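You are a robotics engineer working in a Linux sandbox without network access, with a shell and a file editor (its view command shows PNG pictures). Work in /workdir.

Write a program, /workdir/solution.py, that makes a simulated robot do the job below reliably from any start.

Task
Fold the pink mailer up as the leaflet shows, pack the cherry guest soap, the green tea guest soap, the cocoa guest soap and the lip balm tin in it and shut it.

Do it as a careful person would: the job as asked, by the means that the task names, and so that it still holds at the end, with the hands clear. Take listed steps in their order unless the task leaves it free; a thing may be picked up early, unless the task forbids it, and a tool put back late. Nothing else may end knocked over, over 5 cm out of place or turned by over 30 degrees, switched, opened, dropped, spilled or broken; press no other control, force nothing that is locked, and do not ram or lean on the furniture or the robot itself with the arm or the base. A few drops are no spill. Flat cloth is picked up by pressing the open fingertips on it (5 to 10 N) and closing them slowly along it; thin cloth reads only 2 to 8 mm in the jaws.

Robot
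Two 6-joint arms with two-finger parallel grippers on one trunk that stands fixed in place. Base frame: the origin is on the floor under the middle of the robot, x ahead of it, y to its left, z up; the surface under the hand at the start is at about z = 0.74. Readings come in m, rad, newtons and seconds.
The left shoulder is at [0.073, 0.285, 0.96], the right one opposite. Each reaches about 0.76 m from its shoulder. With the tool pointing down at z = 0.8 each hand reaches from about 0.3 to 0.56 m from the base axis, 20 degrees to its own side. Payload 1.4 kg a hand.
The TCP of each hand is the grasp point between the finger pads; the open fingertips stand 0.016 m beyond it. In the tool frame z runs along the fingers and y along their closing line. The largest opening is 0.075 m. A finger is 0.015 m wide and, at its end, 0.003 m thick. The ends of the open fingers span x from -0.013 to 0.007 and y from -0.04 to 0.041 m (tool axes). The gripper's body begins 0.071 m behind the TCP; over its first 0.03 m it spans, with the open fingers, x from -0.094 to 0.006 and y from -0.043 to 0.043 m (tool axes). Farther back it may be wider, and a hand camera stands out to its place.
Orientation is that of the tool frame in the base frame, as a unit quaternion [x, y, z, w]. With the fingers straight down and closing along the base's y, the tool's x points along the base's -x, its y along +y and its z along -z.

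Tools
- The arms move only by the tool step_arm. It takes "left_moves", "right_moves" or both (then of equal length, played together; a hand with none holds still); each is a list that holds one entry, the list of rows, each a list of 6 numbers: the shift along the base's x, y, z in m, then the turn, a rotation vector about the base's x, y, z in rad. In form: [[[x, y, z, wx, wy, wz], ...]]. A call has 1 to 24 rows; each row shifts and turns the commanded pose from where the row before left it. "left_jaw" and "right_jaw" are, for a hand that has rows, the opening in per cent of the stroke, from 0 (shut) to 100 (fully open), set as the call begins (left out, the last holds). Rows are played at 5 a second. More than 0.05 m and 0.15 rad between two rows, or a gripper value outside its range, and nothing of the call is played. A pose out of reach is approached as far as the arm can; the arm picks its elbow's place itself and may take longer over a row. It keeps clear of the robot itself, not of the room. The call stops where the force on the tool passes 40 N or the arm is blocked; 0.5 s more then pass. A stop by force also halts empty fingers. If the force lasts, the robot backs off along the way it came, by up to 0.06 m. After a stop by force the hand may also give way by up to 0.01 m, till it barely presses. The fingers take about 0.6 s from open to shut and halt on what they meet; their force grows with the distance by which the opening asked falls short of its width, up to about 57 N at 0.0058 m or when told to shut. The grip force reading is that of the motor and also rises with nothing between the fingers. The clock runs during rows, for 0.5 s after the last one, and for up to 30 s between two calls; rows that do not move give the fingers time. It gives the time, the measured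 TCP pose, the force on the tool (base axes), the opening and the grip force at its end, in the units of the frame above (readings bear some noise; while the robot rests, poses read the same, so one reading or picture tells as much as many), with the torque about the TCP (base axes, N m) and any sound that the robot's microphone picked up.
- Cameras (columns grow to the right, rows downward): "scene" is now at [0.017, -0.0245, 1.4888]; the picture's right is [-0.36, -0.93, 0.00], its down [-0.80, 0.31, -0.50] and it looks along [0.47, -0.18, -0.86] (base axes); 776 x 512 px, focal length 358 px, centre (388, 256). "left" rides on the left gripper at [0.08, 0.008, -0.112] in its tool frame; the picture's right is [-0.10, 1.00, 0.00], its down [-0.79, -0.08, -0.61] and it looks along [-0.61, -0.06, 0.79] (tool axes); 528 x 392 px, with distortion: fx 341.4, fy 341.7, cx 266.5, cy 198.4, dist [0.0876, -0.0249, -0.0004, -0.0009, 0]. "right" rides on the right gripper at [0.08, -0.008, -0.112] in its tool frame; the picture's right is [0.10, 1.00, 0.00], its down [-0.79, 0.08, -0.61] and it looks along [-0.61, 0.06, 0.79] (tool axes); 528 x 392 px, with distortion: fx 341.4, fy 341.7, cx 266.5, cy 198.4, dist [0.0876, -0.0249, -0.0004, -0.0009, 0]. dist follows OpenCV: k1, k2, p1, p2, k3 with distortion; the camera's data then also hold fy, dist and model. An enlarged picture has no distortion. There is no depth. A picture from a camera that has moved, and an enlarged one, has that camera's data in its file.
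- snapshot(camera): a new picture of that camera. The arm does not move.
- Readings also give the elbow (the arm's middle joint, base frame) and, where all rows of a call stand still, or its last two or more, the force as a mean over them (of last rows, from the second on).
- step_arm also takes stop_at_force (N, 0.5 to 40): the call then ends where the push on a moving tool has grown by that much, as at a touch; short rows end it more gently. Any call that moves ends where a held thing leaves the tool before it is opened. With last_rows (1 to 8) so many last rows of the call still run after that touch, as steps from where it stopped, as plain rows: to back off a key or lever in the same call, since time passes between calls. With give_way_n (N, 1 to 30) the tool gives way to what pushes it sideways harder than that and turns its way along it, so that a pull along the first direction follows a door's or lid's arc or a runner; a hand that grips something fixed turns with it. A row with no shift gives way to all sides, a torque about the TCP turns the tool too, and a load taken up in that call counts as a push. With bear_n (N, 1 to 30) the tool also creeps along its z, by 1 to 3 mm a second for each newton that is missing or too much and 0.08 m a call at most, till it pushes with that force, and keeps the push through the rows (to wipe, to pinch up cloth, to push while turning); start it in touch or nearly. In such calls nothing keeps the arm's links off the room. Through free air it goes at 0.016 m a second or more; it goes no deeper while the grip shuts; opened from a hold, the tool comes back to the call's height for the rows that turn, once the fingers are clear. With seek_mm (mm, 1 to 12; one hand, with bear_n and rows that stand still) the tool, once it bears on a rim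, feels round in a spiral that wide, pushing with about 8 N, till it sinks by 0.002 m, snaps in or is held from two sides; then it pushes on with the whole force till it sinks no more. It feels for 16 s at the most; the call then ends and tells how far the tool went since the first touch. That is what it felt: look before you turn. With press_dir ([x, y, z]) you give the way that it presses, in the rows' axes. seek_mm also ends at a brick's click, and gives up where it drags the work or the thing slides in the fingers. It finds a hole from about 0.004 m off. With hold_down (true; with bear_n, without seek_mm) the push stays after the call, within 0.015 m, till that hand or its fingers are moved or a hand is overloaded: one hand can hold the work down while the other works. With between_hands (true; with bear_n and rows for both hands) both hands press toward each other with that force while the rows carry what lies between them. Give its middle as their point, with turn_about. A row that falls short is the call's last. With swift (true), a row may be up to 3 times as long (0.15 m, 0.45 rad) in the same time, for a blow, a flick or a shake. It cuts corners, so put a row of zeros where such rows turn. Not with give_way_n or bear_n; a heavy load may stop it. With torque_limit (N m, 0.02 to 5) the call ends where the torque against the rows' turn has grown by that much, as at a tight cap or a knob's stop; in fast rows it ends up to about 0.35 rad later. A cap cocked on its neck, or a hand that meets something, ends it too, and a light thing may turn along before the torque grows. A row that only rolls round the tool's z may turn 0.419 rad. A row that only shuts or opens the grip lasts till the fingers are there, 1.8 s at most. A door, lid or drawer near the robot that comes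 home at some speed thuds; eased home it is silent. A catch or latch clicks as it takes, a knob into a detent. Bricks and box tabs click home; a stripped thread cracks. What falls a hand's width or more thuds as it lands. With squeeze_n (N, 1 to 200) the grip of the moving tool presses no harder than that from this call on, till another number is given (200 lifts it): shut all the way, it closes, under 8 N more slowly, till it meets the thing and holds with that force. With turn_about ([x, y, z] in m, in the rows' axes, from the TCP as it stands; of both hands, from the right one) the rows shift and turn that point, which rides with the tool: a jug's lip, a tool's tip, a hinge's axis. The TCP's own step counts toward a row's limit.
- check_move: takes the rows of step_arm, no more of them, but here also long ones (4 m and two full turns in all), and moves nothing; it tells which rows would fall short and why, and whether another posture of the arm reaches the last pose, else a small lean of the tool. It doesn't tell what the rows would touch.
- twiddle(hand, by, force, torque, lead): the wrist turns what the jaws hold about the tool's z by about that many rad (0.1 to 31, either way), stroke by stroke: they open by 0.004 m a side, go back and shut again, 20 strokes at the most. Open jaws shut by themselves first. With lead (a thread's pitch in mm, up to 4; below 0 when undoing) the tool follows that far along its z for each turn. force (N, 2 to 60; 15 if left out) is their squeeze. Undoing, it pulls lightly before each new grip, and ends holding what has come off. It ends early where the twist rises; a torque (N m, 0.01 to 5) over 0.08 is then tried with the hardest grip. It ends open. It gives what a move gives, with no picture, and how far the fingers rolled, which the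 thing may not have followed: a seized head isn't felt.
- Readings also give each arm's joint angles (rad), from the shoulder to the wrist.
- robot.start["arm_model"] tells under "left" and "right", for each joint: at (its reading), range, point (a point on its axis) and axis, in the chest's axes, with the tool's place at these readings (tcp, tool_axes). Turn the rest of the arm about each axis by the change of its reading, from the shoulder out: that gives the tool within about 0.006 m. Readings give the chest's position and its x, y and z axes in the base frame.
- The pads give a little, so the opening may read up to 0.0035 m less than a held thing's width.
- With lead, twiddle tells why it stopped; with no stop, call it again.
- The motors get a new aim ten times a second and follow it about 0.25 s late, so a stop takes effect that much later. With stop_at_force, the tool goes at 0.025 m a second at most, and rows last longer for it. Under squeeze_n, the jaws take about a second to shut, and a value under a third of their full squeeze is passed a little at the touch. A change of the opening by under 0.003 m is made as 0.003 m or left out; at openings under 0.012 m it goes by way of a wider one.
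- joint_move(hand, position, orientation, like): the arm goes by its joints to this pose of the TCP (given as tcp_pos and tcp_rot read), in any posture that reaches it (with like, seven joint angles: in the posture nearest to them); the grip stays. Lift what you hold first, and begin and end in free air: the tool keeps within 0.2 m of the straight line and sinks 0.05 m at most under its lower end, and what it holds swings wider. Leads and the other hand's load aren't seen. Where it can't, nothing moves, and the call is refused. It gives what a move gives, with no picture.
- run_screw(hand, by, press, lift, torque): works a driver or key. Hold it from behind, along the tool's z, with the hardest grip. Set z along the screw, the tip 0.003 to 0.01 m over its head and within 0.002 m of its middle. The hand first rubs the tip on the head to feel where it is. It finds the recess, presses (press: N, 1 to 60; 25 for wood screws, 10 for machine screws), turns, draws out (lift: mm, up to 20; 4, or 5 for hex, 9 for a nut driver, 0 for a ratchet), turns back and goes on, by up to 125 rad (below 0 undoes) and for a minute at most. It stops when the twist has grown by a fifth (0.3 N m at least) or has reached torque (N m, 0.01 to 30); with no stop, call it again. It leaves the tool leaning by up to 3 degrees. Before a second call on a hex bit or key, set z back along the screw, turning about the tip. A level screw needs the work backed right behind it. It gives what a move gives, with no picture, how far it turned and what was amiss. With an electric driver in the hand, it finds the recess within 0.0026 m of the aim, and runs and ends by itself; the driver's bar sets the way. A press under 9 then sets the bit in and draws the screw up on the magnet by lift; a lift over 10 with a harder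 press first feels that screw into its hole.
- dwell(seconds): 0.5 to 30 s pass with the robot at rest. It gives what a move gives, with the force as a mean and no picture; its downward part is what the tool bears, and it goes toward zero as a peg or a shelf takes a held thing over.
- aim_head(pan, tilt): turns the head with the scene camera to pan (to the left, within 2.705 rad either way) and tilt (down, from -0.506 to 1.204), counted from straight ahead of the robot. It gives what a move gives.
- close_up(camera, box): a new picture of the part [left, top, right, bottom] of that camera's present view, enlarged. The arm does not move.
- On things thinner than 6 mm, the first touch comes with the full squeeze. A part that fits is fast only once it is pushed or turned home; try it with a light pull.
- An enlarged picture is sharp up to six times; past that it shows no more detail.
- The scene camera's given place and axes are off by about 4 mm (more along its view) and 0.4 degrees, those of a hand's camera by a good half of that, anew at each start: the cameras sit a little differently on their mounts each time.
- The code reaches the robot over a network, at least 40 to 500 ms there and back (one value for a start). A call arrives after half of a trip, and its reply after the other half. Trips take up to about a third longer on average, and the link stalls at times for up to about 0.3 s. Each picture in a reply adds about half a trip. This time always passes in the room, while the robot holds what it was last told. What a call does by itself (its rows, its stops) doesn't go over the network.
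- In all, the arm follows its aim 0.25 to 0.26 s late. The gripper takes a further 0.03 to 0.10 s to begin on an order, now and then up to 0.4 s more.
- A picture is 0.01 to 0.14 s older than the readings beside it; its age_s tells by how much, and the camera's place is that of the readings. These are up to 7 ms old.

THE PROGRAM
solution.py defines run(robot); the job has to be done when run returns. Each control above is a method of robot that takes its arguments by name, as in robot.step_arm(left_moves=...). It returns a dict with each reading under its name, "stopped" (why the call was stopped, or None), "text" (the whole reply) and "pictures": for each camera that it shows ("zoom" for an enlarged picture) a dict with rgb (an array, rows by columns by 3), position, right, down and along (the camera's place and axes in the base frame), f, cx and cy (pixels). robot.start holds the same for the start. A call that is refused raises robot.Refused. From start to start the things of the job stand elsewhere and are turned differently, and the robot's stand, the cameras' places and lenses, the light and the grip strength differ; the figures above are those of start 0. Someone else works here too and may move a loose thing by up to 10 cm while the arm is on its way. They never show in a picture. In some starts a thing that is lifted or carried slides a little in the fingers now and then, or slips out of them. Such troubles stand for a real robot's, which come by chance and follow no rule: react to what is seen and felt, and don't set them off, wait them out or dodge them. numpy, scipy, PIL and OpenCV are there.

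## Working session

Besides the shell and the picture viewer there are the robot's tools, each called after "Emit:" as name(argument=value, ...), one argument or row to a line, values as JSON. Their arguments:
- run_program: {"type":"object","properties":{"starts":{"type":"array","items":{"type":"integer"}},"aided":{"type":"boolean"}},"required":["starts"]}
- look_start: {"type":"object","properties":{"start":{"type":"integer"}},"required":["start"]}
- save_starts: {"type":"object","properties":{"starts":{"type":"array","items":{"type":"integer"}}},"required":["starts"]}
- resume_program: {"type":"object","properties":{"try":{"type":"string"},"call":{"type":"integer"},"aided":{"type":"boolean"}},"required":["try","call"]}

Start 0 reads:
clock: 0.0
left_tcp_pos: [0.274, 0.0178, 0.9546]
left_tcp_rot: [0.002, 1.0, -0.001, 0.005]
left_force: [-0.5, -1.1, -0.6]
left_moment: [0.0, -0.01, -0.01]
left_width: 0.0749
left_finger_force: 0.0
left_joint angles: [0.834, 0.422, 0.0, 1.408, 1.3, 1.578, 0.831]
left_elbow: [0.146, 0.2049, 1.2008]
right_tcp_pos: [0.3137, -0.3323, 0.9537]
right_tcp_rot: [-0.007, 1.0, -0.003, 0.003]
right_force: [0.1, 0.9, -0.5]
right_moment: [0.01, 0.02, -0.03]
right_width: 0.0749
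right_finger_force: 0.1
right_joint angles: [-0.103, 0.105, 0.0, 1.819, 1.213, 1.576, -0.117]
right_elbow: [0.107, -0.305, 1.223]
chest position: [0.0001, -0.0, 0.9599]
chest axes: [[1.0, 0.0, 0.0], [0.0, 1.0, 0.0], [0.0, 0.0, 1.0]]
head pan, tilt: [-0.372, 1.042]
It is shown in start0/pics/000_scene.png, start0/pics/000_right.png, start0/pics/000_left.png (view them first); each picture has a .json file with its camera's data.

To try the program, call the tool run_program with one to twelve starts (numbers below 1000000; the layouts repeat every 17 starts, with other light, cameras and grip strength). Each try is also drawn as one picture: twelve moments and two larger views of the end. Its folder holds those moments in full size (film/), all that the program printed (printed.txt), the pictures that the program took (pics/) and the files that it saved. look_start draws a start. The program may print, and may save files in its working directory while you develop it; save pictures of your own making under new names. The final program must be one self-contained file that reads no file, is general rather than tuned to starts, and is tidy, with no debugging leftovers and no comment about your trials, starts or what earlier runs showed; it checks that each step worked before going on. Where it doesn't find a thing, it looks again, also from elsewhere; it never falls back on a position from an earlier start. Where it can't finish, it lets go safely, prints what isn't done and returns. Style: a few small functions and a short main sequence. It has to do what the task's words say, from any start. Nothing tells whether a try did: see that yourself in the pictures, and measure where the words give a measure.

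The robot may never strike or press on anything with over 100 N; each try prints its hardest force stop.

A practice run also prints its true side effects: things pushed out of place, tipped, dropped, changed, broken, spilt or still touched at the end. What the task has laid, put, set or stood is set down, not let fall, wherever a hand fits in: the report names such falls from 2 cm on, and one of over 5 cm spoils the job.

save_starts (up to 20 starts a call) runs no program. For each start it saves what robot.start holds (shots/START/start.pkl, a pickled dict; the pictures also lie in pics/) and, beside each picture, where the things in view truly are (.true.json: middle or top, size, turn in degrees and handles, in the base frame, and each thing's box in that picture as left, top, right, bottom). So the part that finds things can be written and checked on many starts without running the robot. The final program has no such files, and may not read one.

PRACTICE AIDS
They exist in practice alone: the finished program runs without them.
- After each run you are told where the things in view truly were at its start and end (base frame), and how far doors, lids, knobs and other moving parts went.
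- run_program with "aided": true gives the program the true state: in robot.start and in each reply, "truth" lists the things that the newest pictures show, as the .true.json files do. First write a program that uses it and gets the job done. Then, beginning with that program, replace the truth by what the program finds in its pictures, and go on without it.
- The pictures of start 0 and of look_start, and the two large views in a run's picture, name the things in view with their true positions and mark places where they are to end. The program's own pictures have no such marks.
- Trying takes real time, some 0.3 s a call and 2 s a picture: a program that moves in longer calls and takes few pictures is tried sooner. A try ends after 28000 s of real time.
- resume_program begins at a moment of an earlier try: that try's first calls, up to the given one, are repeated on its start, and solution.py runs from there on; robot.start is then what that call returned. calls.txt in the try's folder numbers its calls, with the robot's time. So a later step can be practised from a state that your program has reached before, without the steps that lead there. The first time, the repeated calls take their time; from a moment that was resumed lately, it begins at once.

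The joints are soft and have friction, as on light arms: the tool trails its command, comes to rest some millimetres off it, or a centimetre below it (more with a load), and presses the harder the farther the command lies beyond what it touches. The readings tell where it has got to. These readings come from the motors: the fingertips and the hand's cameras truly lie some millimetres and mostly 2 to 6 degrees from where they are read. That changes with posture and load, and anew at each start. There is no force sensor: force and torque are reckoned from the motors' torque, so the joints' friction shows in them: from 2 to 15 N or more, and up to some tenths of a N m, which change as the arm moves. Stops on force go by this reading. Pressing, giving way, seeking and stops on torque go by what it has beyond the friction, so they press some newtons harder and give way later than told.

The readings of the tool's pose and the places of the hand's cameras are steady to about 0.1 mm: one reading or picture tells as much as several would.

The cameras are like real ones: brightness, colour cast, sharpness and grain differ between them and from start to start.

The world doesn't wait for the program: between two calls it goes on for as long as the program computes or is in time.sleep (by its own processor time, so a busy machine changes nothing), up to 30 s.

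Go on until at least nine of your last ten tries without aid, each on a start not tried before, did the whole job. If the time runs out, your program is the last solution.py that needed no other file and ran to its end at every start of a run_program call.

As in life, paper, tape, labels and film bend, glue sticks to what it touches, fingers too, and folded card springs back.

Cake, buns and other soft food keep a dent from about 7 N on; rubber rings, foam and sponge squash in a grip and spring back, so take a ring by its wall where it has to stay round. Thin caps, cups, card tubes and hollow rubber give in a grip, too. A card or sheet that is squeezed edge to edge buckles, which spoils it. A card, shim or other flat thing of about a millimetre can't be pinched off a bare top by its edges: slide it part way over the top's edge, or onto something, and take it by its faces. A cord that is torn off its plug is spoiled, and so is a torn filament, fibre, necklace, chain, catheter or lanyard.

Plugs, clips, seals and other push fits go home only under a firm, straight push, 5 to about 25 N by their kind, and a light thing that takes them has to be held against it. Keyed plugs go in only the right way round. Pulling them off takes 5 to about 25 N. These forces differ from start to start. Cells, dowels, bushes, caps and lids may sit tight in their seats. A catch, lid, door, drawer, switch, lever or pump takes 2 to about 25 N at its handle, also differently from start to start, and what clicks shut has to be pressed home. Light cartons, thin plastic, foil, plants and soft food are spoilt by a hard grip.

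```bash
cd /workdir; ls -laR . | head -50; cat start0/pics/*.json; nproc; free -g
```

```text
.:
total 16
drwxr-xr-x  4 agent agent 4096 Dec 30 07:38 .
drwxr-xr-x 22 root  root  4096 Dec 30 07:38 ..
drwxr-xr-x  2 agent agent 4096 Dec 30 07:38 pics
drwxr-xr-x  3 agent agent 4096 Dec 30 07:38 start0

./pics:
total 8
drwxr-xr-x 2 agent agent 4096 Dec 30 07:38 .
drwxr-xr-x 4 agent agent 4096 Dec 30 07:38 ..

./start0:
total 12
drwxr-xr-x 3 agent agent 4096 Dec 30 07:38 .
drwxr-xr-x 4 agent agent 4096 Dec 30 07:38 ..
drwxr-xr-x 2 agent agent 4096 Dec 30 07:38 pics

./start0/pics:
total 984
drwxr-xr-x 2 agent agent   4096 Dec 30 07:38 .
drwxr-xr-x 3 agent agent   4096 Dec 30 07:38 ..
-rw-r--r-- 1 agent agent    277 Jan  1  1970 000_left.json
-rw-r--r-- 1 agent agent 248750 Jan  1  1970 000_left.png
-rw-r--r-- 1 agent agent    277 Jan  1  1970 000_right.json
-rw-r--r-- 1 agent agent 253216 Jan  1  1970 000_right.png
-rw-r--r-- 1 agent agent    199 Jan  1  1970 000_scene.json
-rw-r--r-- 1 agent agent 482506 Jan  1  1970 000_scene.png
{"position": [0.1932, 0.0263, 1.0663], "right": [0.1028, 0.9947, -0.0015], "down": [0.7806, -0.0797, 0.62], "along": [0.6166, -0.065, -0.7846], "f": 341.4, "cx": 266.5, "cy": 198.4, "fy": 341.7, "dist": [0.0876, -0.0249, -0.0004, -0.0009, 0], "model": "radial", "age_s": 0.047}{"position": [0.2341, -0.3403, 1.066], "right": [-0.1093, 0.994, -0.0078], "down": [0.7839, 0.091, 0.6142], "along": [0.6113, 0.0611, -0.7891], "f": 341.4, "cx": 266.5, "cy": 198.4, "fy": 341.7, "dist": [0.0876, -0.0249, -0.0004, -0.0009, 0], "model": "radial", "age_s": 0.024}{"position": [0.017, -0.0245, 1.4888], "right": [-0.3633, -0.9317, 0.0], "down": [-0.8046, 0.3137, -0.5042], "along": [0.4698, -0.1832, -0.8636], "f": 357.5, "cx": 388.0, "cy": 256.0, "age_s": 0.027}2
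               total        used        free      shared  buff/cache   available
Mem:               3           0           3           0           0           3
Swap:              0           0           0
```

View /workdir/start0/pics/000_scene.png

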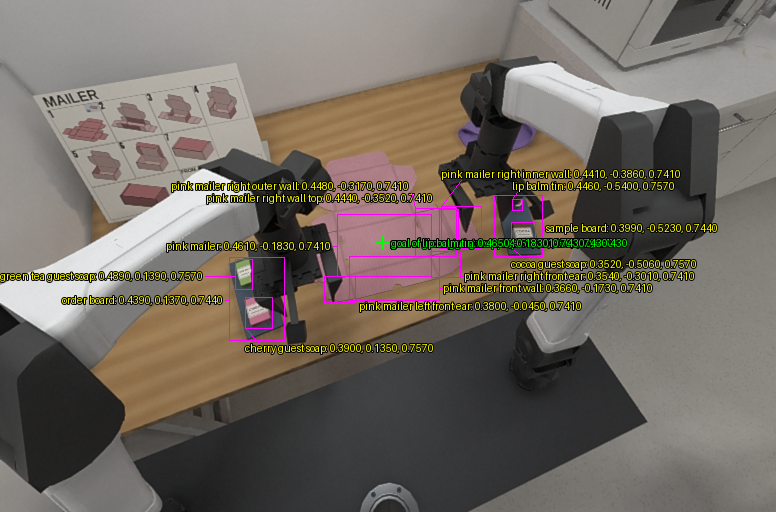

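View /workdir/start0/pics/000_right.png

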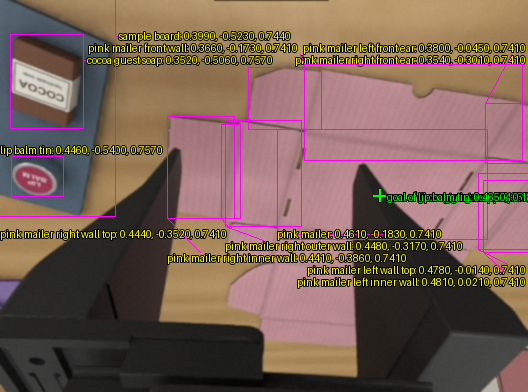

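View /workdir/start0/pics/000_left.png

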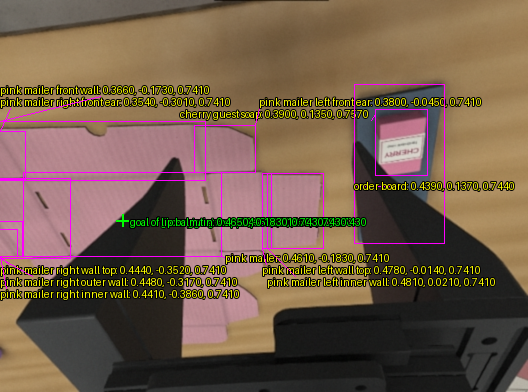

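Emit:
save_starts(
  starts=[0,1,2,3,4,5,6,7,8,9,10,11,12,13,14,15,16],
)

```text
shots/0: start.pkl, pics/000_scene.true.json, pics/000_right.true.json, pics/000_left.true.json
shots/1: start.pkl, pics/000_scene.true.json, pics/000_right.true.json, pics/000_left.true.json
shots/2: start.pkl, pics/000_scene.true.json, pics/000_right.true.json, pics/000_left.true.json
shots/3: start.pkl, pics/000_scene.true.json, pics/000_right.true.json, pics/000_left.true.json
shots/4: start.pkl, pics/000_scene.true.json, pics/000_right.true.json, pics/000_left.true.json
shots/5: start.pkl, pics/000_scene.true.json, pics/000_right.true.json, pics/000_left.true.json
shots/6: start.pkl, pics/000_scene.true.json, pics/000_right.true.json, pics/000_left.true.json
shots/7: start.pkl, pics/000_scene.true.json, pics/000_right.true.json, pics/000_left.true.json
shots/8: start.pkl, pics/000_scene.true.json, pics/000_right.true.json, pics/000_left.true.json
shots/9: start.pkl, pics/000_scene.true.json, pics/000_right.true.json, pics/000_left.true.json
shots/10: start.pkl, pics/000_scene.true.json, pics/000_right.true.json, pics/000_left.true.json
shots/11: start.pkl, pics/000_scene.true.json, pics/000_right.true.json, pics/000_left.true.json
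shots/12: start.pkl, pics/000_scene.true.json, pics/000_right.true.json, pics/000_left.true.json
shots/13: start.pkl, pics/000_scene.true.json, pics/000_right.true.json, pics/000_left.true.json
shots/14: start.pkl, pics/000_scene.true.json, pics/000_right.true.json, pics/000_left.true.json
shots/15: start.pkl, pics/000_scene.true.json, pics/000_right.true.json, pics/000_left.true.json
shots/16: start.pkl, pics/000_scene.true.json, pics/000_right.true.json, pics/000_left.true.json
```

Emit:
look_start(
  start=1,
)

```text
clock: 0.0
left_tcp_pos: [0.3796, 0.2426, 0.9532]
left_tcp_rot: [0.001, 1.0, 0.004, 0.003]
left_force: [-0.5, 0.7, 0.3]
left_moment: [0.01, -0.01, -0.03]
left_width: 0.075
left_finger_force: 0.0
left_joint angles: [0.161, 0.368, 0.0, 1.492, 1.276, 1.58, 0.159]
left_elbow: [0.1729, 0.2819, 1.2061]
right_tcp_pos: [0.3208, -0.0877, 0.9537]
right_tcp_rot: [-0.003, 1.0, -0.007, -0.001]
right_force: [0.2, -1.0, -0.4]
right_moment: [0.0, 0.0, 0.01]
right_width: 0.075
right_finger_force: 0.0
right_joint angles: [0.614, 0.396, 0.0, 1.454, 1.3, 1.581, 0.607]
right_elbow: [0.16, -0.2299, 1.203]
chest position: [-0.0, 0.0001, 0.96]
chest axes: [[1.0, 0.0, 0.0], [0.0, 1.0, 0.0], [0.0, 0.0, 1.0]]
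pictures: runs/002_start1/pics/000_scene.png, runs/002_start1/pics/000_right.png, runs/002_start1/pics/000_left.png
```

```bash
cd /workdir; ls -R shots/0 runs; cat shots/0/pics/000_scene.true.json; echo; cat shots/0/pics/000_left.true.json; python3 -c "
import pickle
d=pickle.load(open('shots/0/start.pkl','rb'))
for k,v in d.items():
    if k!='pictures': print(k,':',v)
print({k:list(v) for k,v in d['pictures'].items()})
"
```

```text
runs:
002_start1

runs/002_start1:
pics

runs/002_start1/pics:
000_left.json
000_left.png
000_right.json
000_right.png
000_scene.json
000_scene.png

shots/0:
pics
start.pkl

shots/0/pics:
000_left.json
000_left.png
000_left.true.json
000_right.json
000_right.png
000_right.true.json
000_scene.json
000_scene.png
000_scene.true.json
{"time_s": 0.0, "things": [{"name": "pink mailer", "centre": [0.461, -0.183, 0.741], "size": [0.206, 0.128, 0.003], "yaw": -96.0, "tilt": 0, "foot_top_z": [0.74, 0.743], "box": [337, 214, 431, 276]}, {"name": "cherry guest soap", "centre": [0.39, 0.135, 0.757], "size": [0.042, 0.062, 0.018], "yaw": -88.0, "tilt": 0, "foot_top_z": [0.748, 0.766], "box": [245, 297, 272, 328]}, {"name": "pink mailer inside", "top": [0.465, -0.183, 0.743], "size": [0.162, 0.101], "yaw": -96.0}, {"name": "green tea guest soap", "centre": [0.489, 0.139, 0.757], "size": [0.042, 0.062, 0.018], "yaw": -88.0, "tilt": 0, "foot_top_z": [0.748, 0.766], "box": [235, 259, 252, 289]}, {"name": "cocoa guest soap", "centre": [0.352, -0.506, 0.757], "size": [0.042, 0.062, 0.018], "yaw": -110.0, "tilt": 0, "foot_top_z": [0.748, 0.766], "box": [511, 222, 535, 247]}, {"name": "lip balm tin", "centre": [0.446, -0.54, 0.757], "size": [0.038, 0.038, 0.018], "yaw": -110.0, "tilt": 0, "foot_top_z": [0.748, 0.766], "box": [512, 199, 522, 210]}, {"name": "pink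 mailer right front ear", "centre": [0.354, -0.301, 0.741], "handles": [[0.356, -0.325, 0.741]], "moves": "turns", "axis": [-1.0, 0.1, 0.0], "pivot": [0.355, -0.273, 0.741], "now": -0.0, "shut_open": [90.0, 0.0], "box": [431, 251, 460, 277]}, {"name": "pink mailer left front ear", "centre": [0.38, -0.045, 0.741], "handles": [[0.386, -0.023, 0.741]], "moves": "turns", "axis": [1.0, -0.1, 0.0], "pivot": [0.375, -0.074, 0.741], "now": -0.0, "shut_open": [90.0, 0.0], "box": [324, 276, 355, 302]}, {"name": "pink mailer right wall top", "centre": [0.444, -0.352, 0.741], "moves": "turns", "axis": [-1.0, 0.1, 0.0], "pivot": [0.445, -0.348, 0.741], "now": 0.0, "shut_open": [90.0, 0.0], "box": [439, 209, 458, 248]}, {"name": "pink mailer right outer wall", "centre": [0.448, -0.317, 0.741], "moves": "turns", "axis": [-1.0, 0.1, 0.0], "pivot": [0.451, -0.285, 0.741], "now": 0.0, "shut_open": [90.0, 0.0], "box": [415, 208, 456, 256]}, {"name": "pink mailer right inner wall", "centre": [0.441, -0.386, 0.741], "handles": [[0.438, -0.409, 0.741]], "moves": "turns", "axis": [-1.0, 0.1, 0.0], "pivot": [0.444, -0.355, 0.741], "now": 0.0, "shut_open": [90.0, 0.0], "box": [441, 206, 481, 248]}, {"name": "pink mailer front wall", "centre": [0.366, -0.173, 0.741], "moves": "turns", "axis": [0.1, 1.0, 0.0], "pivot": [0.397, -0.176, 0.741], "now": 0.0, "shut_open": [90.0, 0.0], "box": [349, 256, 439, 300]}, {"name": "order board", "centre": [0.439, 0.137, 0.744], "size": [0.08, 0.2, 0.008], "yaw": -88.0, "tilt": 0, "foot_top_z": [0.74, 0.748], "box": [229, 257, 284, 340]}, {"name": "pink mailer left wall top", "centre": [0.478, -0.014, 0.741], "moves": "turns", "axis": [1.0, -0.1, 0.0], "pivot": [0.477, -0.017, 0.741], "now": 0.0, "shut_open": [90.0, 0.0]}, {"name": "pink mailer left inner wall",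 "centre": [0.481, 0.021, 0.741], "handles": [[0.483, 0.044, 0.741]], "moves": "turns", "axis": [1.0, -0.1, 0.0], "pivot": [0.478, -0.01, 0.741], "now": 0.0, "shut_open": [90.0, 0.0]}, {"name": "sample board", "centre": [0.399, -0.523, 0.744], "size": [0.08, 0.2, 0.008], "yaw": -110.0, "tilt": 0, "foot_top_z": [0.74, 0.748], "box": [494, 195, 542, 256]}]}
{"time_s": 0.0, "things": [{"name": "pink mailer", "centre": [0.461, -0.183, 0.741], "size": [0.206, 0.128, 0.003], "yaw": -96.0, "tilt": 0, "foot_top_z": [0.74, 0.743], "box": [23, 172, 221, 256]}, {"name": "cherry guest soap", "centre": [0.39, 0.135, 0.757], "size": [0.042, 0.062, 0.018], "yaw": -88.0, "tilt": 0, "foot_top_z": [0.748, 0.766], "box": [375, 109, 427, 175]}, {"name": "pink mailer inside", "top": [0.465, -0.183, 0.743], "size": [0.162, 0.101], "yaw": -96.0}, {"name": "green tea guest soap", "centre": [0.489, 0.139, 0.757], "size": [0.042, 0.062, 0.018], "yaw": -88.0, "tilt": 0, "foot_top_z": [0.748, 0.766]}, {"name": "cocoa guest soap", "centre": [0.352, -0.506, 0.757], "size": [0.042, 0.062, 0.018], "yaw": -110.0, "tilt": 0, "foot_top_z": [0.748, 0.766]}, {"name": "lip balm tin", "centre": [0.446, -0.54, 0.757], "size": [0.038, 0.038, 0.018], "yaw": -110.0, "tilt": 0, "foot_top_z": [0.748, 0.766]}, {"name": "pink mailer right front ear", "centre": [0.354, -0.301, 0.741], "handles": [[0.356, -0.325, 0.741]], "moves": "turns", "axis": [-1.0, 0.1, 0.0], "pivot": [0.355, -0.273, 0.741], "now": -0.0, "shut_open": [90.0, 0.0], "box": [-5, 131, 25, 179]}, {"name": "pink mailer left front ear", "centre": [0.38, -0.045, 0.741], "handles": [[0.386, -0.023, 0.741]], "moves": "turns", "axis": [1.0, -0.1, 0.0], "pivot": [0.375, -0.074, 0.741], "now": -0.0, "shut_open": [90.0, 0.0], "box": [194, 125, 255, 172]}, {"name":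 "pink mailer right wall top", "centre": [0.444, -0.352, 0.741], "moves": "turns", "axis": [-1.0, 0.1, 0.0], "pivot": [0.445, -0.348, 0.741], "now": 0.0, "shut_open": [90.0, 0.0], "box": [-5, 221, 22, 256]}, {"name": "pink mailer right outer wall", "centre": [0.448, -0.317, 0.741], "moves": "turns", "axis": [-1.0, 0.1, 0.0], "pivot": [0.451, -0.285, 0.741], "now": 0.0, "shut_open": [90.0, 0.0], "box": [-5, 178, 70, 258]}, {"name": "pink mailer right inner wall", "centre": [0.441, -0.386, 0.741], "handles": [[0.438, -0.409, 0.741]], "moves": "turns", "axis": [-1.0, 0.1, 0.0], "pivot": [0.444, -0.355, 0.741], "now": 0.0, "shut_open": [90.0, 0.0], "box": [-5, 229, 17, 256]}, {"name": "pink mailer front wall", "centre": [0.366, -0.173, 0.741], "moves": "turns", "axis": [0.1, 1.0, 0.0], "pivot": [0.397, -0.176, 0.741], "now": 0.0, "shut_open": [90.0, 0.0], "box": [-5, 121, 205, 180]}, {"name": "order board", "centre": [0.439, 0.137, 0.744], "size": [0.08, 0.2, 0.008], "yaw": -88.0, "tilt": 0, "foot_top_z": [0.74, 0.748], "box": [354, 84, 444, 243]}, {"name": "pink mailer left wall top", "centre": [0.478, -0.014, 0.741], "moves": "turns", "axis": [1.0, -0.1, 0.0], "pivot": [0.477, -0.017, 0.741], "now": 0.0, "shut_open": [90.0, 0.0], "box": [262, 173, 271, 248]}, {"name": "pink mailer left inner wall", "centre": [0.481, 0.021, 0.741], "handles": [[0.483, 0.044, 0.741]], "moves": "turns", "axis": [1.0, -0.1, 0.0], "pivot": [0.478, -0.01, 0.741], "now": 0.0, "shut_open": [90.0, 0.0], "box": [267, 173, 323, 248]}, {"name": "sample board", "centre": [0.399, -0.523, 0.744], "size": [0.08, 0.2, 0.008], "yaw": -110.0, "tilt": 0, "foot_top_z": [0.74, 0.748]}]}stopped : None
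text : clock: 0.0
left_tcp_pos: [0.274, 0.0178, 0.9546]
left_tcp_rot: [0.002, 1.0, -0.001, 0.005]
left_force: [-0.5, -1.1, -0.6]
left_moment: [0.0, -0.01, -0.01]
left_width: 0.0749
left_finger_force: 0.0
left_joint angles: [0.834, 0.422, 0.0, 1.408, 1.3, 1.578, 0.831]
left_elbow: [0.146, 0.2049, 1.2008]
right_tcp_pos: [0.3137, -0.3323, 0.9537]
right_tcp_rot: [-0.007, 1.0, -0.003, 0.003]
right_force: [0.1, 0.9, -0.5]
right_moment: [0.01, 0.02, -0.03]
right_width: 0.0749
right_finger_force: 0.1
right_joint angles: [-0.103, 0.105, 0.0, 1.819, 1.213, 1.576, -0.117]
right_elbow: [0.107, -0.305, 1.223]
chest position: [0.0001, -0.0, 0.9599]
chest axes: [[1.0, 0.0, 0.0], [0.0, 1.0, 0.0], [0.0, 0.0, 1.0]]
head pan, tilt: [-0.372, 1.042]
clock : 0.0
left_tcp_pos : [0.274, 0.0178, 0.9546]
left_tcp_rot : [0.002, 1.0, -0.001, 0.005]
left_force : [-0.5, -1.1, -0.6]
left_moment : [0.0, -0.01, -0.01]
left_width : 0.0749
left_finger_force : 0.0
left_joint angles : [0.834, 0.422, 0.0, 1.408, 1.3, 1.578, 0.831]
left_elbow : [0.146, 0.2049, 1.2008]
right_tcp_pos : [0.3137, -0.3323, 0.9537]
right_tcp_rot : [-0.007, 1.0, -0.003, 0.003]
right_force : [0.1, 0.9, -0.5]
right_moment : [0.01, 0.02, -0.03]
right_width : 0.0749
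right_finger_force : 0.1
right_joint angles : [-0.103, 0.105, 0.0, 1.819, 1.213, 1.576, -0.117]
right_elbow : [0.107, -0.305, 1.223]
chest position : [0.0001, -0.0, 0.9599]
chest axes : [[1.0, 0.0, 0.0], [0.0, 1.0, 0.0], [0.0, 0.0, 1.0]]
head pan, tilt : [-0.372, 1.042]
arm_model : {'left': {'at': [0.83374, 0.42307, 0.0, 1.40935, 1.30097, 1.5783, 0.83008], 'range': [[-2.58309, 3.01942], [-1.53589, 2.05949], [0.0, 0.0], [0.03491, 3.05433], [-1.53589, 1.53589], [0.03491, 3.10669], [-2.05949, 2.05949]], 'point': [[0.06, 0.3, -0.0409], [0.0734, 0.2852, 0.0], [0.0734, 0.2852, 0.0], [0.1463, 0.2049, 0.2407], [0.3157, 0.0182, 0.2353], [0.3427, -0.0115, 0.1617], [0.3166, 0.0177, 0.1261]], 'axis': [[0.0, 0.0, -1.0], [0.7405, 0.6721, 0.0], [0.0, 0.0, 0.0], [0.7405, 0.6721, 0.0], [0.7405, 0.6721, 0.0], [0.6721, -0.7404, 0.0083], [-0.0111, 0.0011, 0.9999]], 'slides': [False, False, False, False, False, False, False], 'tcp': [0.274, 0.0177, -0.0054], 'tool_axes': [[-0.9999, 0.0036, -0.0111], [0.0036, 1.0, -0.001], [0.0111, -0.0011, -0.9999]]}, 'right': {'at': [-0.1035, 0.10437, 0.0, 1.81933, 1.21248, 1.57603, -0.11729], 'range': [[-2.58309, 3.01942], [-1.53589, 2.05949], [0.0, 0.0], [0.03491, 3.05433], [-1.53589, 1.53589], [0.03491, 3.10669], [-2.05949, 2.05949]], 'point': [[0.06, -0.3, -0.0409], [0.0799, -0.302, 0.0], [0.0799, -0.302, 0.0], [0.1072, -0.3049, 0.2626], [0.3565, -0.3308, 0.2342], [0.3962, -0.3349, 0.1604], [0.3571, -0.3311, 0.1249]], 'axis': [[0.0, 0.0, 1.0], [0.1033, 0.9946, 0.0], [0.0, 0.0, 0.0], [0.1033, 0.9946, 0.0], [0.1033, 0.9946, 0.0], [-0.9946, 0.1033, -0.0055], [0.0049, -0.0057, -1.0]], 'slides': [False, False, False, False, False, False, False], 'tcp': [0.3138, -0.3324, -0.0063], 'tool_axes': [[-0.9999, -0.0137, -0.0048], [-0.0137, 0.9999, -0.0058], [0.0049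, -0.0057, -1.0]]}}
{'scene': ['position', 'right', 'down', 'along', 'f', 'cx', 'cy', 'age_s', 'rgb'], 'right': ['position', 'right', 'down', 'along', 'f', 'cx', 'cy', 'fy', 'dist', 'model', 'age_s', 'rgb'], 'left': ['position', 'right', 'down', 'along', 'f', 'cx', 'cy', 'fy', 'dist', 'model', 'age_s', 'rgb']}
```

View /workdir/shots/0/pics/000_scene.png

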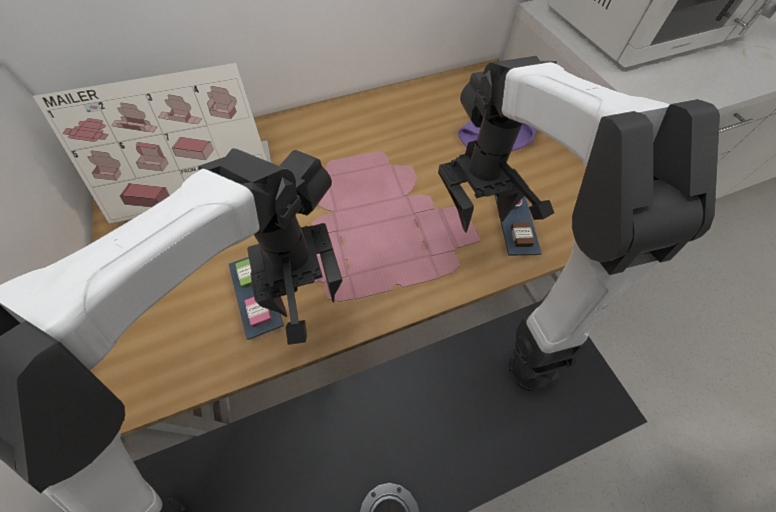

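View /workdir/runs/002_start1/pics/000_scene.png

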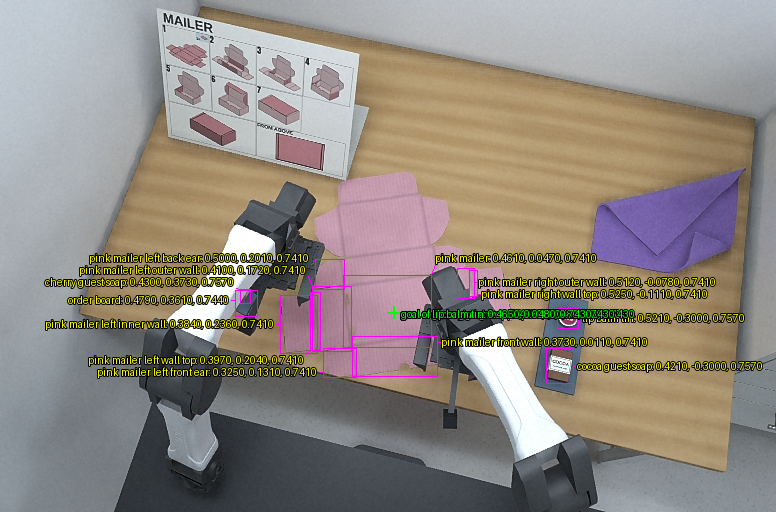

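```bash
cd /workdir; cat > tab.py <<'E'
import json,pickle,numpy as np
from PIL import Image
ims=[]
for s in range(17):
    th={}
    for c in ['scene','left','right']:
        for t in json.load(open(f'shots/{s}/pics/000_{c}.true.json'))['things']:
            th[t['name']]=t
    d=pickle.load(open(f'shots/{s}/start.pkl','rb'))
    print('==',s,d['left_tcp_pos'],d['right_tcp_pos'],d['head pan, tilt'])
    for n,t in th.items():
        if 'moves' in t: continue
        print('   ',n,t.get('centre',t.get('top')),t.get('size'),t.get('yaw'))
    ims.append(Image.open(f'shots/{s}/pics/000_scene.png'))
for k in range(3):
    W=Image.new('RGB',(776*2,512*3))
    for i,im in enumerate(ims[k*6:k*6+6]): W.paste(im,((i%2)*776,(i//2)*512))
    W.save(f'pics/all{k}.png')
E
python3 tab.py
```

```text
== 0 [0.274, 0.0178, 0.9546] [0.3137, -0.3323, 0.9537] [-0.372, 1.042]
    pink mailer [0.461, -0.183, 0.741] [0.206, 0.128, 0.003] -96.0
    cherry guest soap [0.39, 0.135, 0.757] [0.042, 0.062, 0.018] -88.0
    pink mailer inside [0.465, -0.183, 0.743] [0.162, 0.101] -96.0
    green tea guest soap [0.489, 0.139, 0.757] [0.042, 0.062, 0.018] -88.0
    cocoa guest soap [0.352, -0.506, 0.757] [0.042, 0.062, 0.018] -110.0
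    lip balm tin [0.446, -0.54, 0.757] [0.038, 0.038, 0.018] -110.0
    order board [0.439, 0.137, 0.744] [0.08, 0.2, 0.008] -88.0
    sample board [0.399, -0.523, 0.744] [0.08, 0.2, 0.008] -110.0Traceback (most recent call last):
  File "/workdir/tab.py", line 10, in <module>
    print('==',s,d['left_tcp_pos'],d['right_tcp_pos'],d['head pan, tilt'])
                                                      ~^^^^^^^^^^^^^^^^^^
KeyError: 'head pan, tilt'
```

```bash
cd /workdir; cat > solution.py <<'E'
import numpy as np, json
def run(robot):
    print(json.dumps(robot.start.get('truth')))
    r=robot.close_up(camera='scene',box=[150,0,370,190])
    print(r['text'])
    print({k:(v if k!='rgb' else v.shape) for k,v in r['pictures']['zoom'].items()})
    for b in ([155,15,265,105],[255,35,365,125],[155,65,265,155],[255,85,365,180],[160,20,215,75],[205,35,260,85],[255,45,310,95],[305,55,360,105],[160,65,215,115],[205,75,260,125],[250,85,305,130]):
        robot.close_up(camera='scene',box=b)
    r=robot.step_arm(left_moves=[[[-0.01,0.03,0.01,0,0,0]]*8],right_moves=[[[0,-0.04,0.01,0,0,0]]*8])
    print(r['text']); print(list(r)); print(json.dumps(r.get('truth')))
    r=robot.snapshot(camera='scene')
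    print(json.dumps(r.get('truth')))
    robot.close_up(camera='scene',box=[260,160,530,390])
    robot.close_up(camera='scene',box=[270,240,400,390])
    robot.close_up(camera='scene',box=[300,160,460,290])
E
```

```text
(no output)
```

Emit:
run_program(
  starts=[1],
  aided=true,
)

```text
start 1: the program ran to its end; ended at 4 s after 17 calls; force stops 0; side effects: none; picture: runs/003_start1/film.png
truly, at the start (base frame, m): pink mailer middle [0.461, 0.047, 0.741], turned -68.0 degrees; cherry guest soap middle [0.43, 0.373, 0.757], turned -103.0 degrees; pink mailer inside top [0.465, 0.048, 0.743], turned -68.0 degrees; green tea guest soap middle [0.527, 0.349, 0.757], turned -103.0 degrees; cocoa guest soap middle [0.421, -0.3, 0.757], turned -90.0 degrees; lip balm tin middle [0.521, -0.3, 0.757], turned -90.0 degrees; pink mailer left inner wall middle [0.384, 0.236, 0.741], turned to 0.0 degrees (shut 90.0, open 0.0); pink mailer left wall top middle [0.397, 0.204, 0.741], turned to 0.0 degrees (shut 90.0, open 0.0); pink mailer left outer wall middle [0.41, 0.172, 0.741], turned to 0.0 degrees (shut 90.0, open 0.0); pink mailer front wall middle [0.373, 0.011, 0.741], turned to 0.0 degrees (shut 90.0, open 0.0); pink mailer right front ear middle [0.422, -0.108, 0.741], turned to -0.0 degrees (shut 90.0, open 0.0); pink mailer left front ear middle [0.325, 0.131, 0.741], turned to -0.0 degrees (shut 90.0, open 0.0); pink mailer left back ear middle [0.5, 0.201, 0.741], turned to 0.0 degrees (shut 90.0, open 0.0); order board middle [0.479, 0.361, 0.744], turned -103.0 degrees; pink mailer right outer wall middle [0.512, -0.078, 0.741], turned to 0.0 degrees (shut 90.0, open 0.0); pink mailer right wall top middle [0.525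, -0.111, 0.741], turned to 0.0 degrees (shut 90.0, open 0.0)
truly, at the end (base frame, m): pink mailer middle [0.461, 0.047, 0.741], turned -68.0 degrees; cherry guest soap middle [0.43, 0.373, 0.757], turned -103.0 degrees; pink mailer inside top [0.465, 0.048, 0.743], turned -68.0 degrees; green tea guest soap middle [0.527, 0.349, 0.757], turned -103.0 degrees; cocoa guest soap middle [0.421, -0.3, 0.757], turned -90.0 degrees; lip balm tin middle [0.521, -0.3, 0.757], turned -90.0 degrees; sample board middle [0.471, -0.3, 0.744], turned -90.0 degrees; order board middle [0.479, 0.361, 0.744], turned -103.0 degrees; pink mailer left inner wall middle [0.384, 0.236, 0.741], turned to 0.0 degrees (shut 90.0, open 0.0); pink mailer left wall top middle [0.397, 0.204, 0.741], turned to 0.0 degrees (shut 90.0, open 0.0); pink mailer right front ear middle [0.422, -0.108, 0.741], turned to -0.0 degrees (shut 90.0, open 0.0); pink mailer left outer wall middle [0.41, 0.172, 0.741], turned to 0.0 degrees (shut 90.0, open 0.0); pink mailer right inner wall middle [0.538, -0.142, 0.741], turned to 0.0 degrees (shut 90.0, open 0.0); pink mailer left back ear middle [0.5, 0.201, 0.741], turned to 0.0 degrees (shut 90.0, open 0.0); pink mailer left front ear middle [0.325, 0.131, 0.741], turned to -0.0 degrees (shut 90.0, open 0.0)
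truly, parts that move: pink mailer left inner wall turns from 90 (shut) to 0 (open) degrees: 0 at the start, 0 to 0 on the way, 0 at the end; pink mailer left wall top turns from 90 (shut) to 0 (open) degrees: 0 at the start, 0 to 0 on the way, 0 at the end; pink mailer left outer wall turns from 90 (shut) to 0 (open) degrees: 0 at the start, 0 to 0 on the way, 0 at the end; pink mailer front wall turns from 90 (shut) to 0 (open) degrees: 0 at the start, 0 to 0 on the way, 0 at the end; pink mailer right front ear turns from 90 (shut) to 0 (open) degrees: -0 at the start, -0 to -0 on the way, -0 at the end; pink mailer left front ear turns from 90 (shut) to 0 (open) degrees: -0 at the start, -0 to -0 on the way, -0 at the end; pink mailer left back ear turns from 90 (shut) to 0 (open) degrees: 0 at the start, 0 to 0 on the way, 0 at the end; pink mailer right outer wall turns from 90 (shut) to 0 (open) degrees: 0 at the start, 0 to 0 on the way, 0 at the end
[0.74, 0.743]}, {"name": "cherry guest soap", "centre": [0.43, 0.373, 0.757], "size": [0.042, 0.062, 0.018], "yaw": -103.0, "tilt": 0, "foot_top_z": [0.748, 0.766]}, {"name": "pink mailer inside", "top": [0.465, 0.048, 0.743], "size": [0.162, 0.101], "yaw": -68.0}, {"name": "green tea guest soap", "centre": [0.527, 0.349, 0.757], "size": [0.042, 0.062, 0.018], "yaw": -103.0, "tilt": 0, "foot_top_z": [0.748, 0.766]}, {"name": "cocoa guest soap", "centre": [0.421, -0.3, 0.757], "size": [0.042, 0.062, 0.018], "yaw": -90.0, "tilt": 0, "foot_top_z": [0.748, 0.766]}, {"name": "lip balm tin", "centre": [0.521, -0.3, 0.757], "size": [0.038, 0.038, 0.018], "yaw": -90.0, "tilt": 0, "foot_top_z": [0.748, 0.766]}, {"name": "sample board", "centre": [0.471, -0.3, 0.744], "size": [0.08, 0.2, 0.008], "yaw": -90.0, "tilt": 0, "foot_top_z":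 [0.74, 0.748]}, {"name": "order board", "centre": [0.479, 0.361, 0.744], "size": [0.08, 0.2, 0.008], "yaw": -103.0, "tilt": 0, "foot_top_z": [0.74, 0.748]}, {"name": "pink mailer left inner wall", "centre": [0.384, 0.236, 0.741], "handles": [[0.376, 0.258, 0.741]], "moves": "turns", "axis": [0.93, 0.38, 0.0], "pivot": [0.396, 0.207, 0.741], "now": 0.0, "shut_open": [90.0, 0.0]}, {"name": "pink mailer left wall top", "centre": [0.397, 0.204, 0.741], "moves": "turns", "axis": [0.93, 0.38, 0.0], "pivot": [0.399, 0.201, 0.741], "now": 0.0, "shut_open": [90.0, 0.0]}, {"name": "pink mailer right front ear", "centre": [0.422, -0.108, 0.741], "handles": [[0.434, -0.128, 0.741]], "moves": "turns", "axis": [-0.93, -0.38, 0.0], "pivot": [0.409, -0.082, 0.741], "now": -0.0, "shut_open": [90.0, 0.0]}, {"name": "pink mailer left outer wall", "centre": [0.41, 0.172, 0.741], "moves": "turns", "axis": [0.93, 0.38, 0.0], "pivot": [0.422, 0.143, 0.741], "now": 0.0, "shut_open": [90.0, 0.0]}, {"name": "pink mailer right inner wall", "centre": [0.538, -0.142, 0.741], "handles": [[0.546, -0.164, 0.741]], "moves": "turns", "axis": [-0.93, -0.38, 0.0], "pivot": [0.526, -0.114, 0.741], "now": 0.0, "shut_open": [90.0, 0.0]}, {"name": "pink mailer left back ear", "centre": [0.5, 0.201, 0.741], "handles": [[0.488, 0.222, 0.741]], "moves": "turns", "axis": [0.93, 0.38, 0.0], "pivot": [0.513, 0.176, 0.741], "now": 0.0, "shut_open": [90.0, 0.0]}, {"name": "pink mailer left front ear", "centre": [0.325, 0.131, 0.741], "handles": [[0.32, 0.154, 0.741]], "moves": "turns", "axis": [0.93, 0.38, 0.0], "pivot": [0.334, 0.103, 0.741], "now": -0.0, "shut_open": [90.0, 0.0]}]
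```

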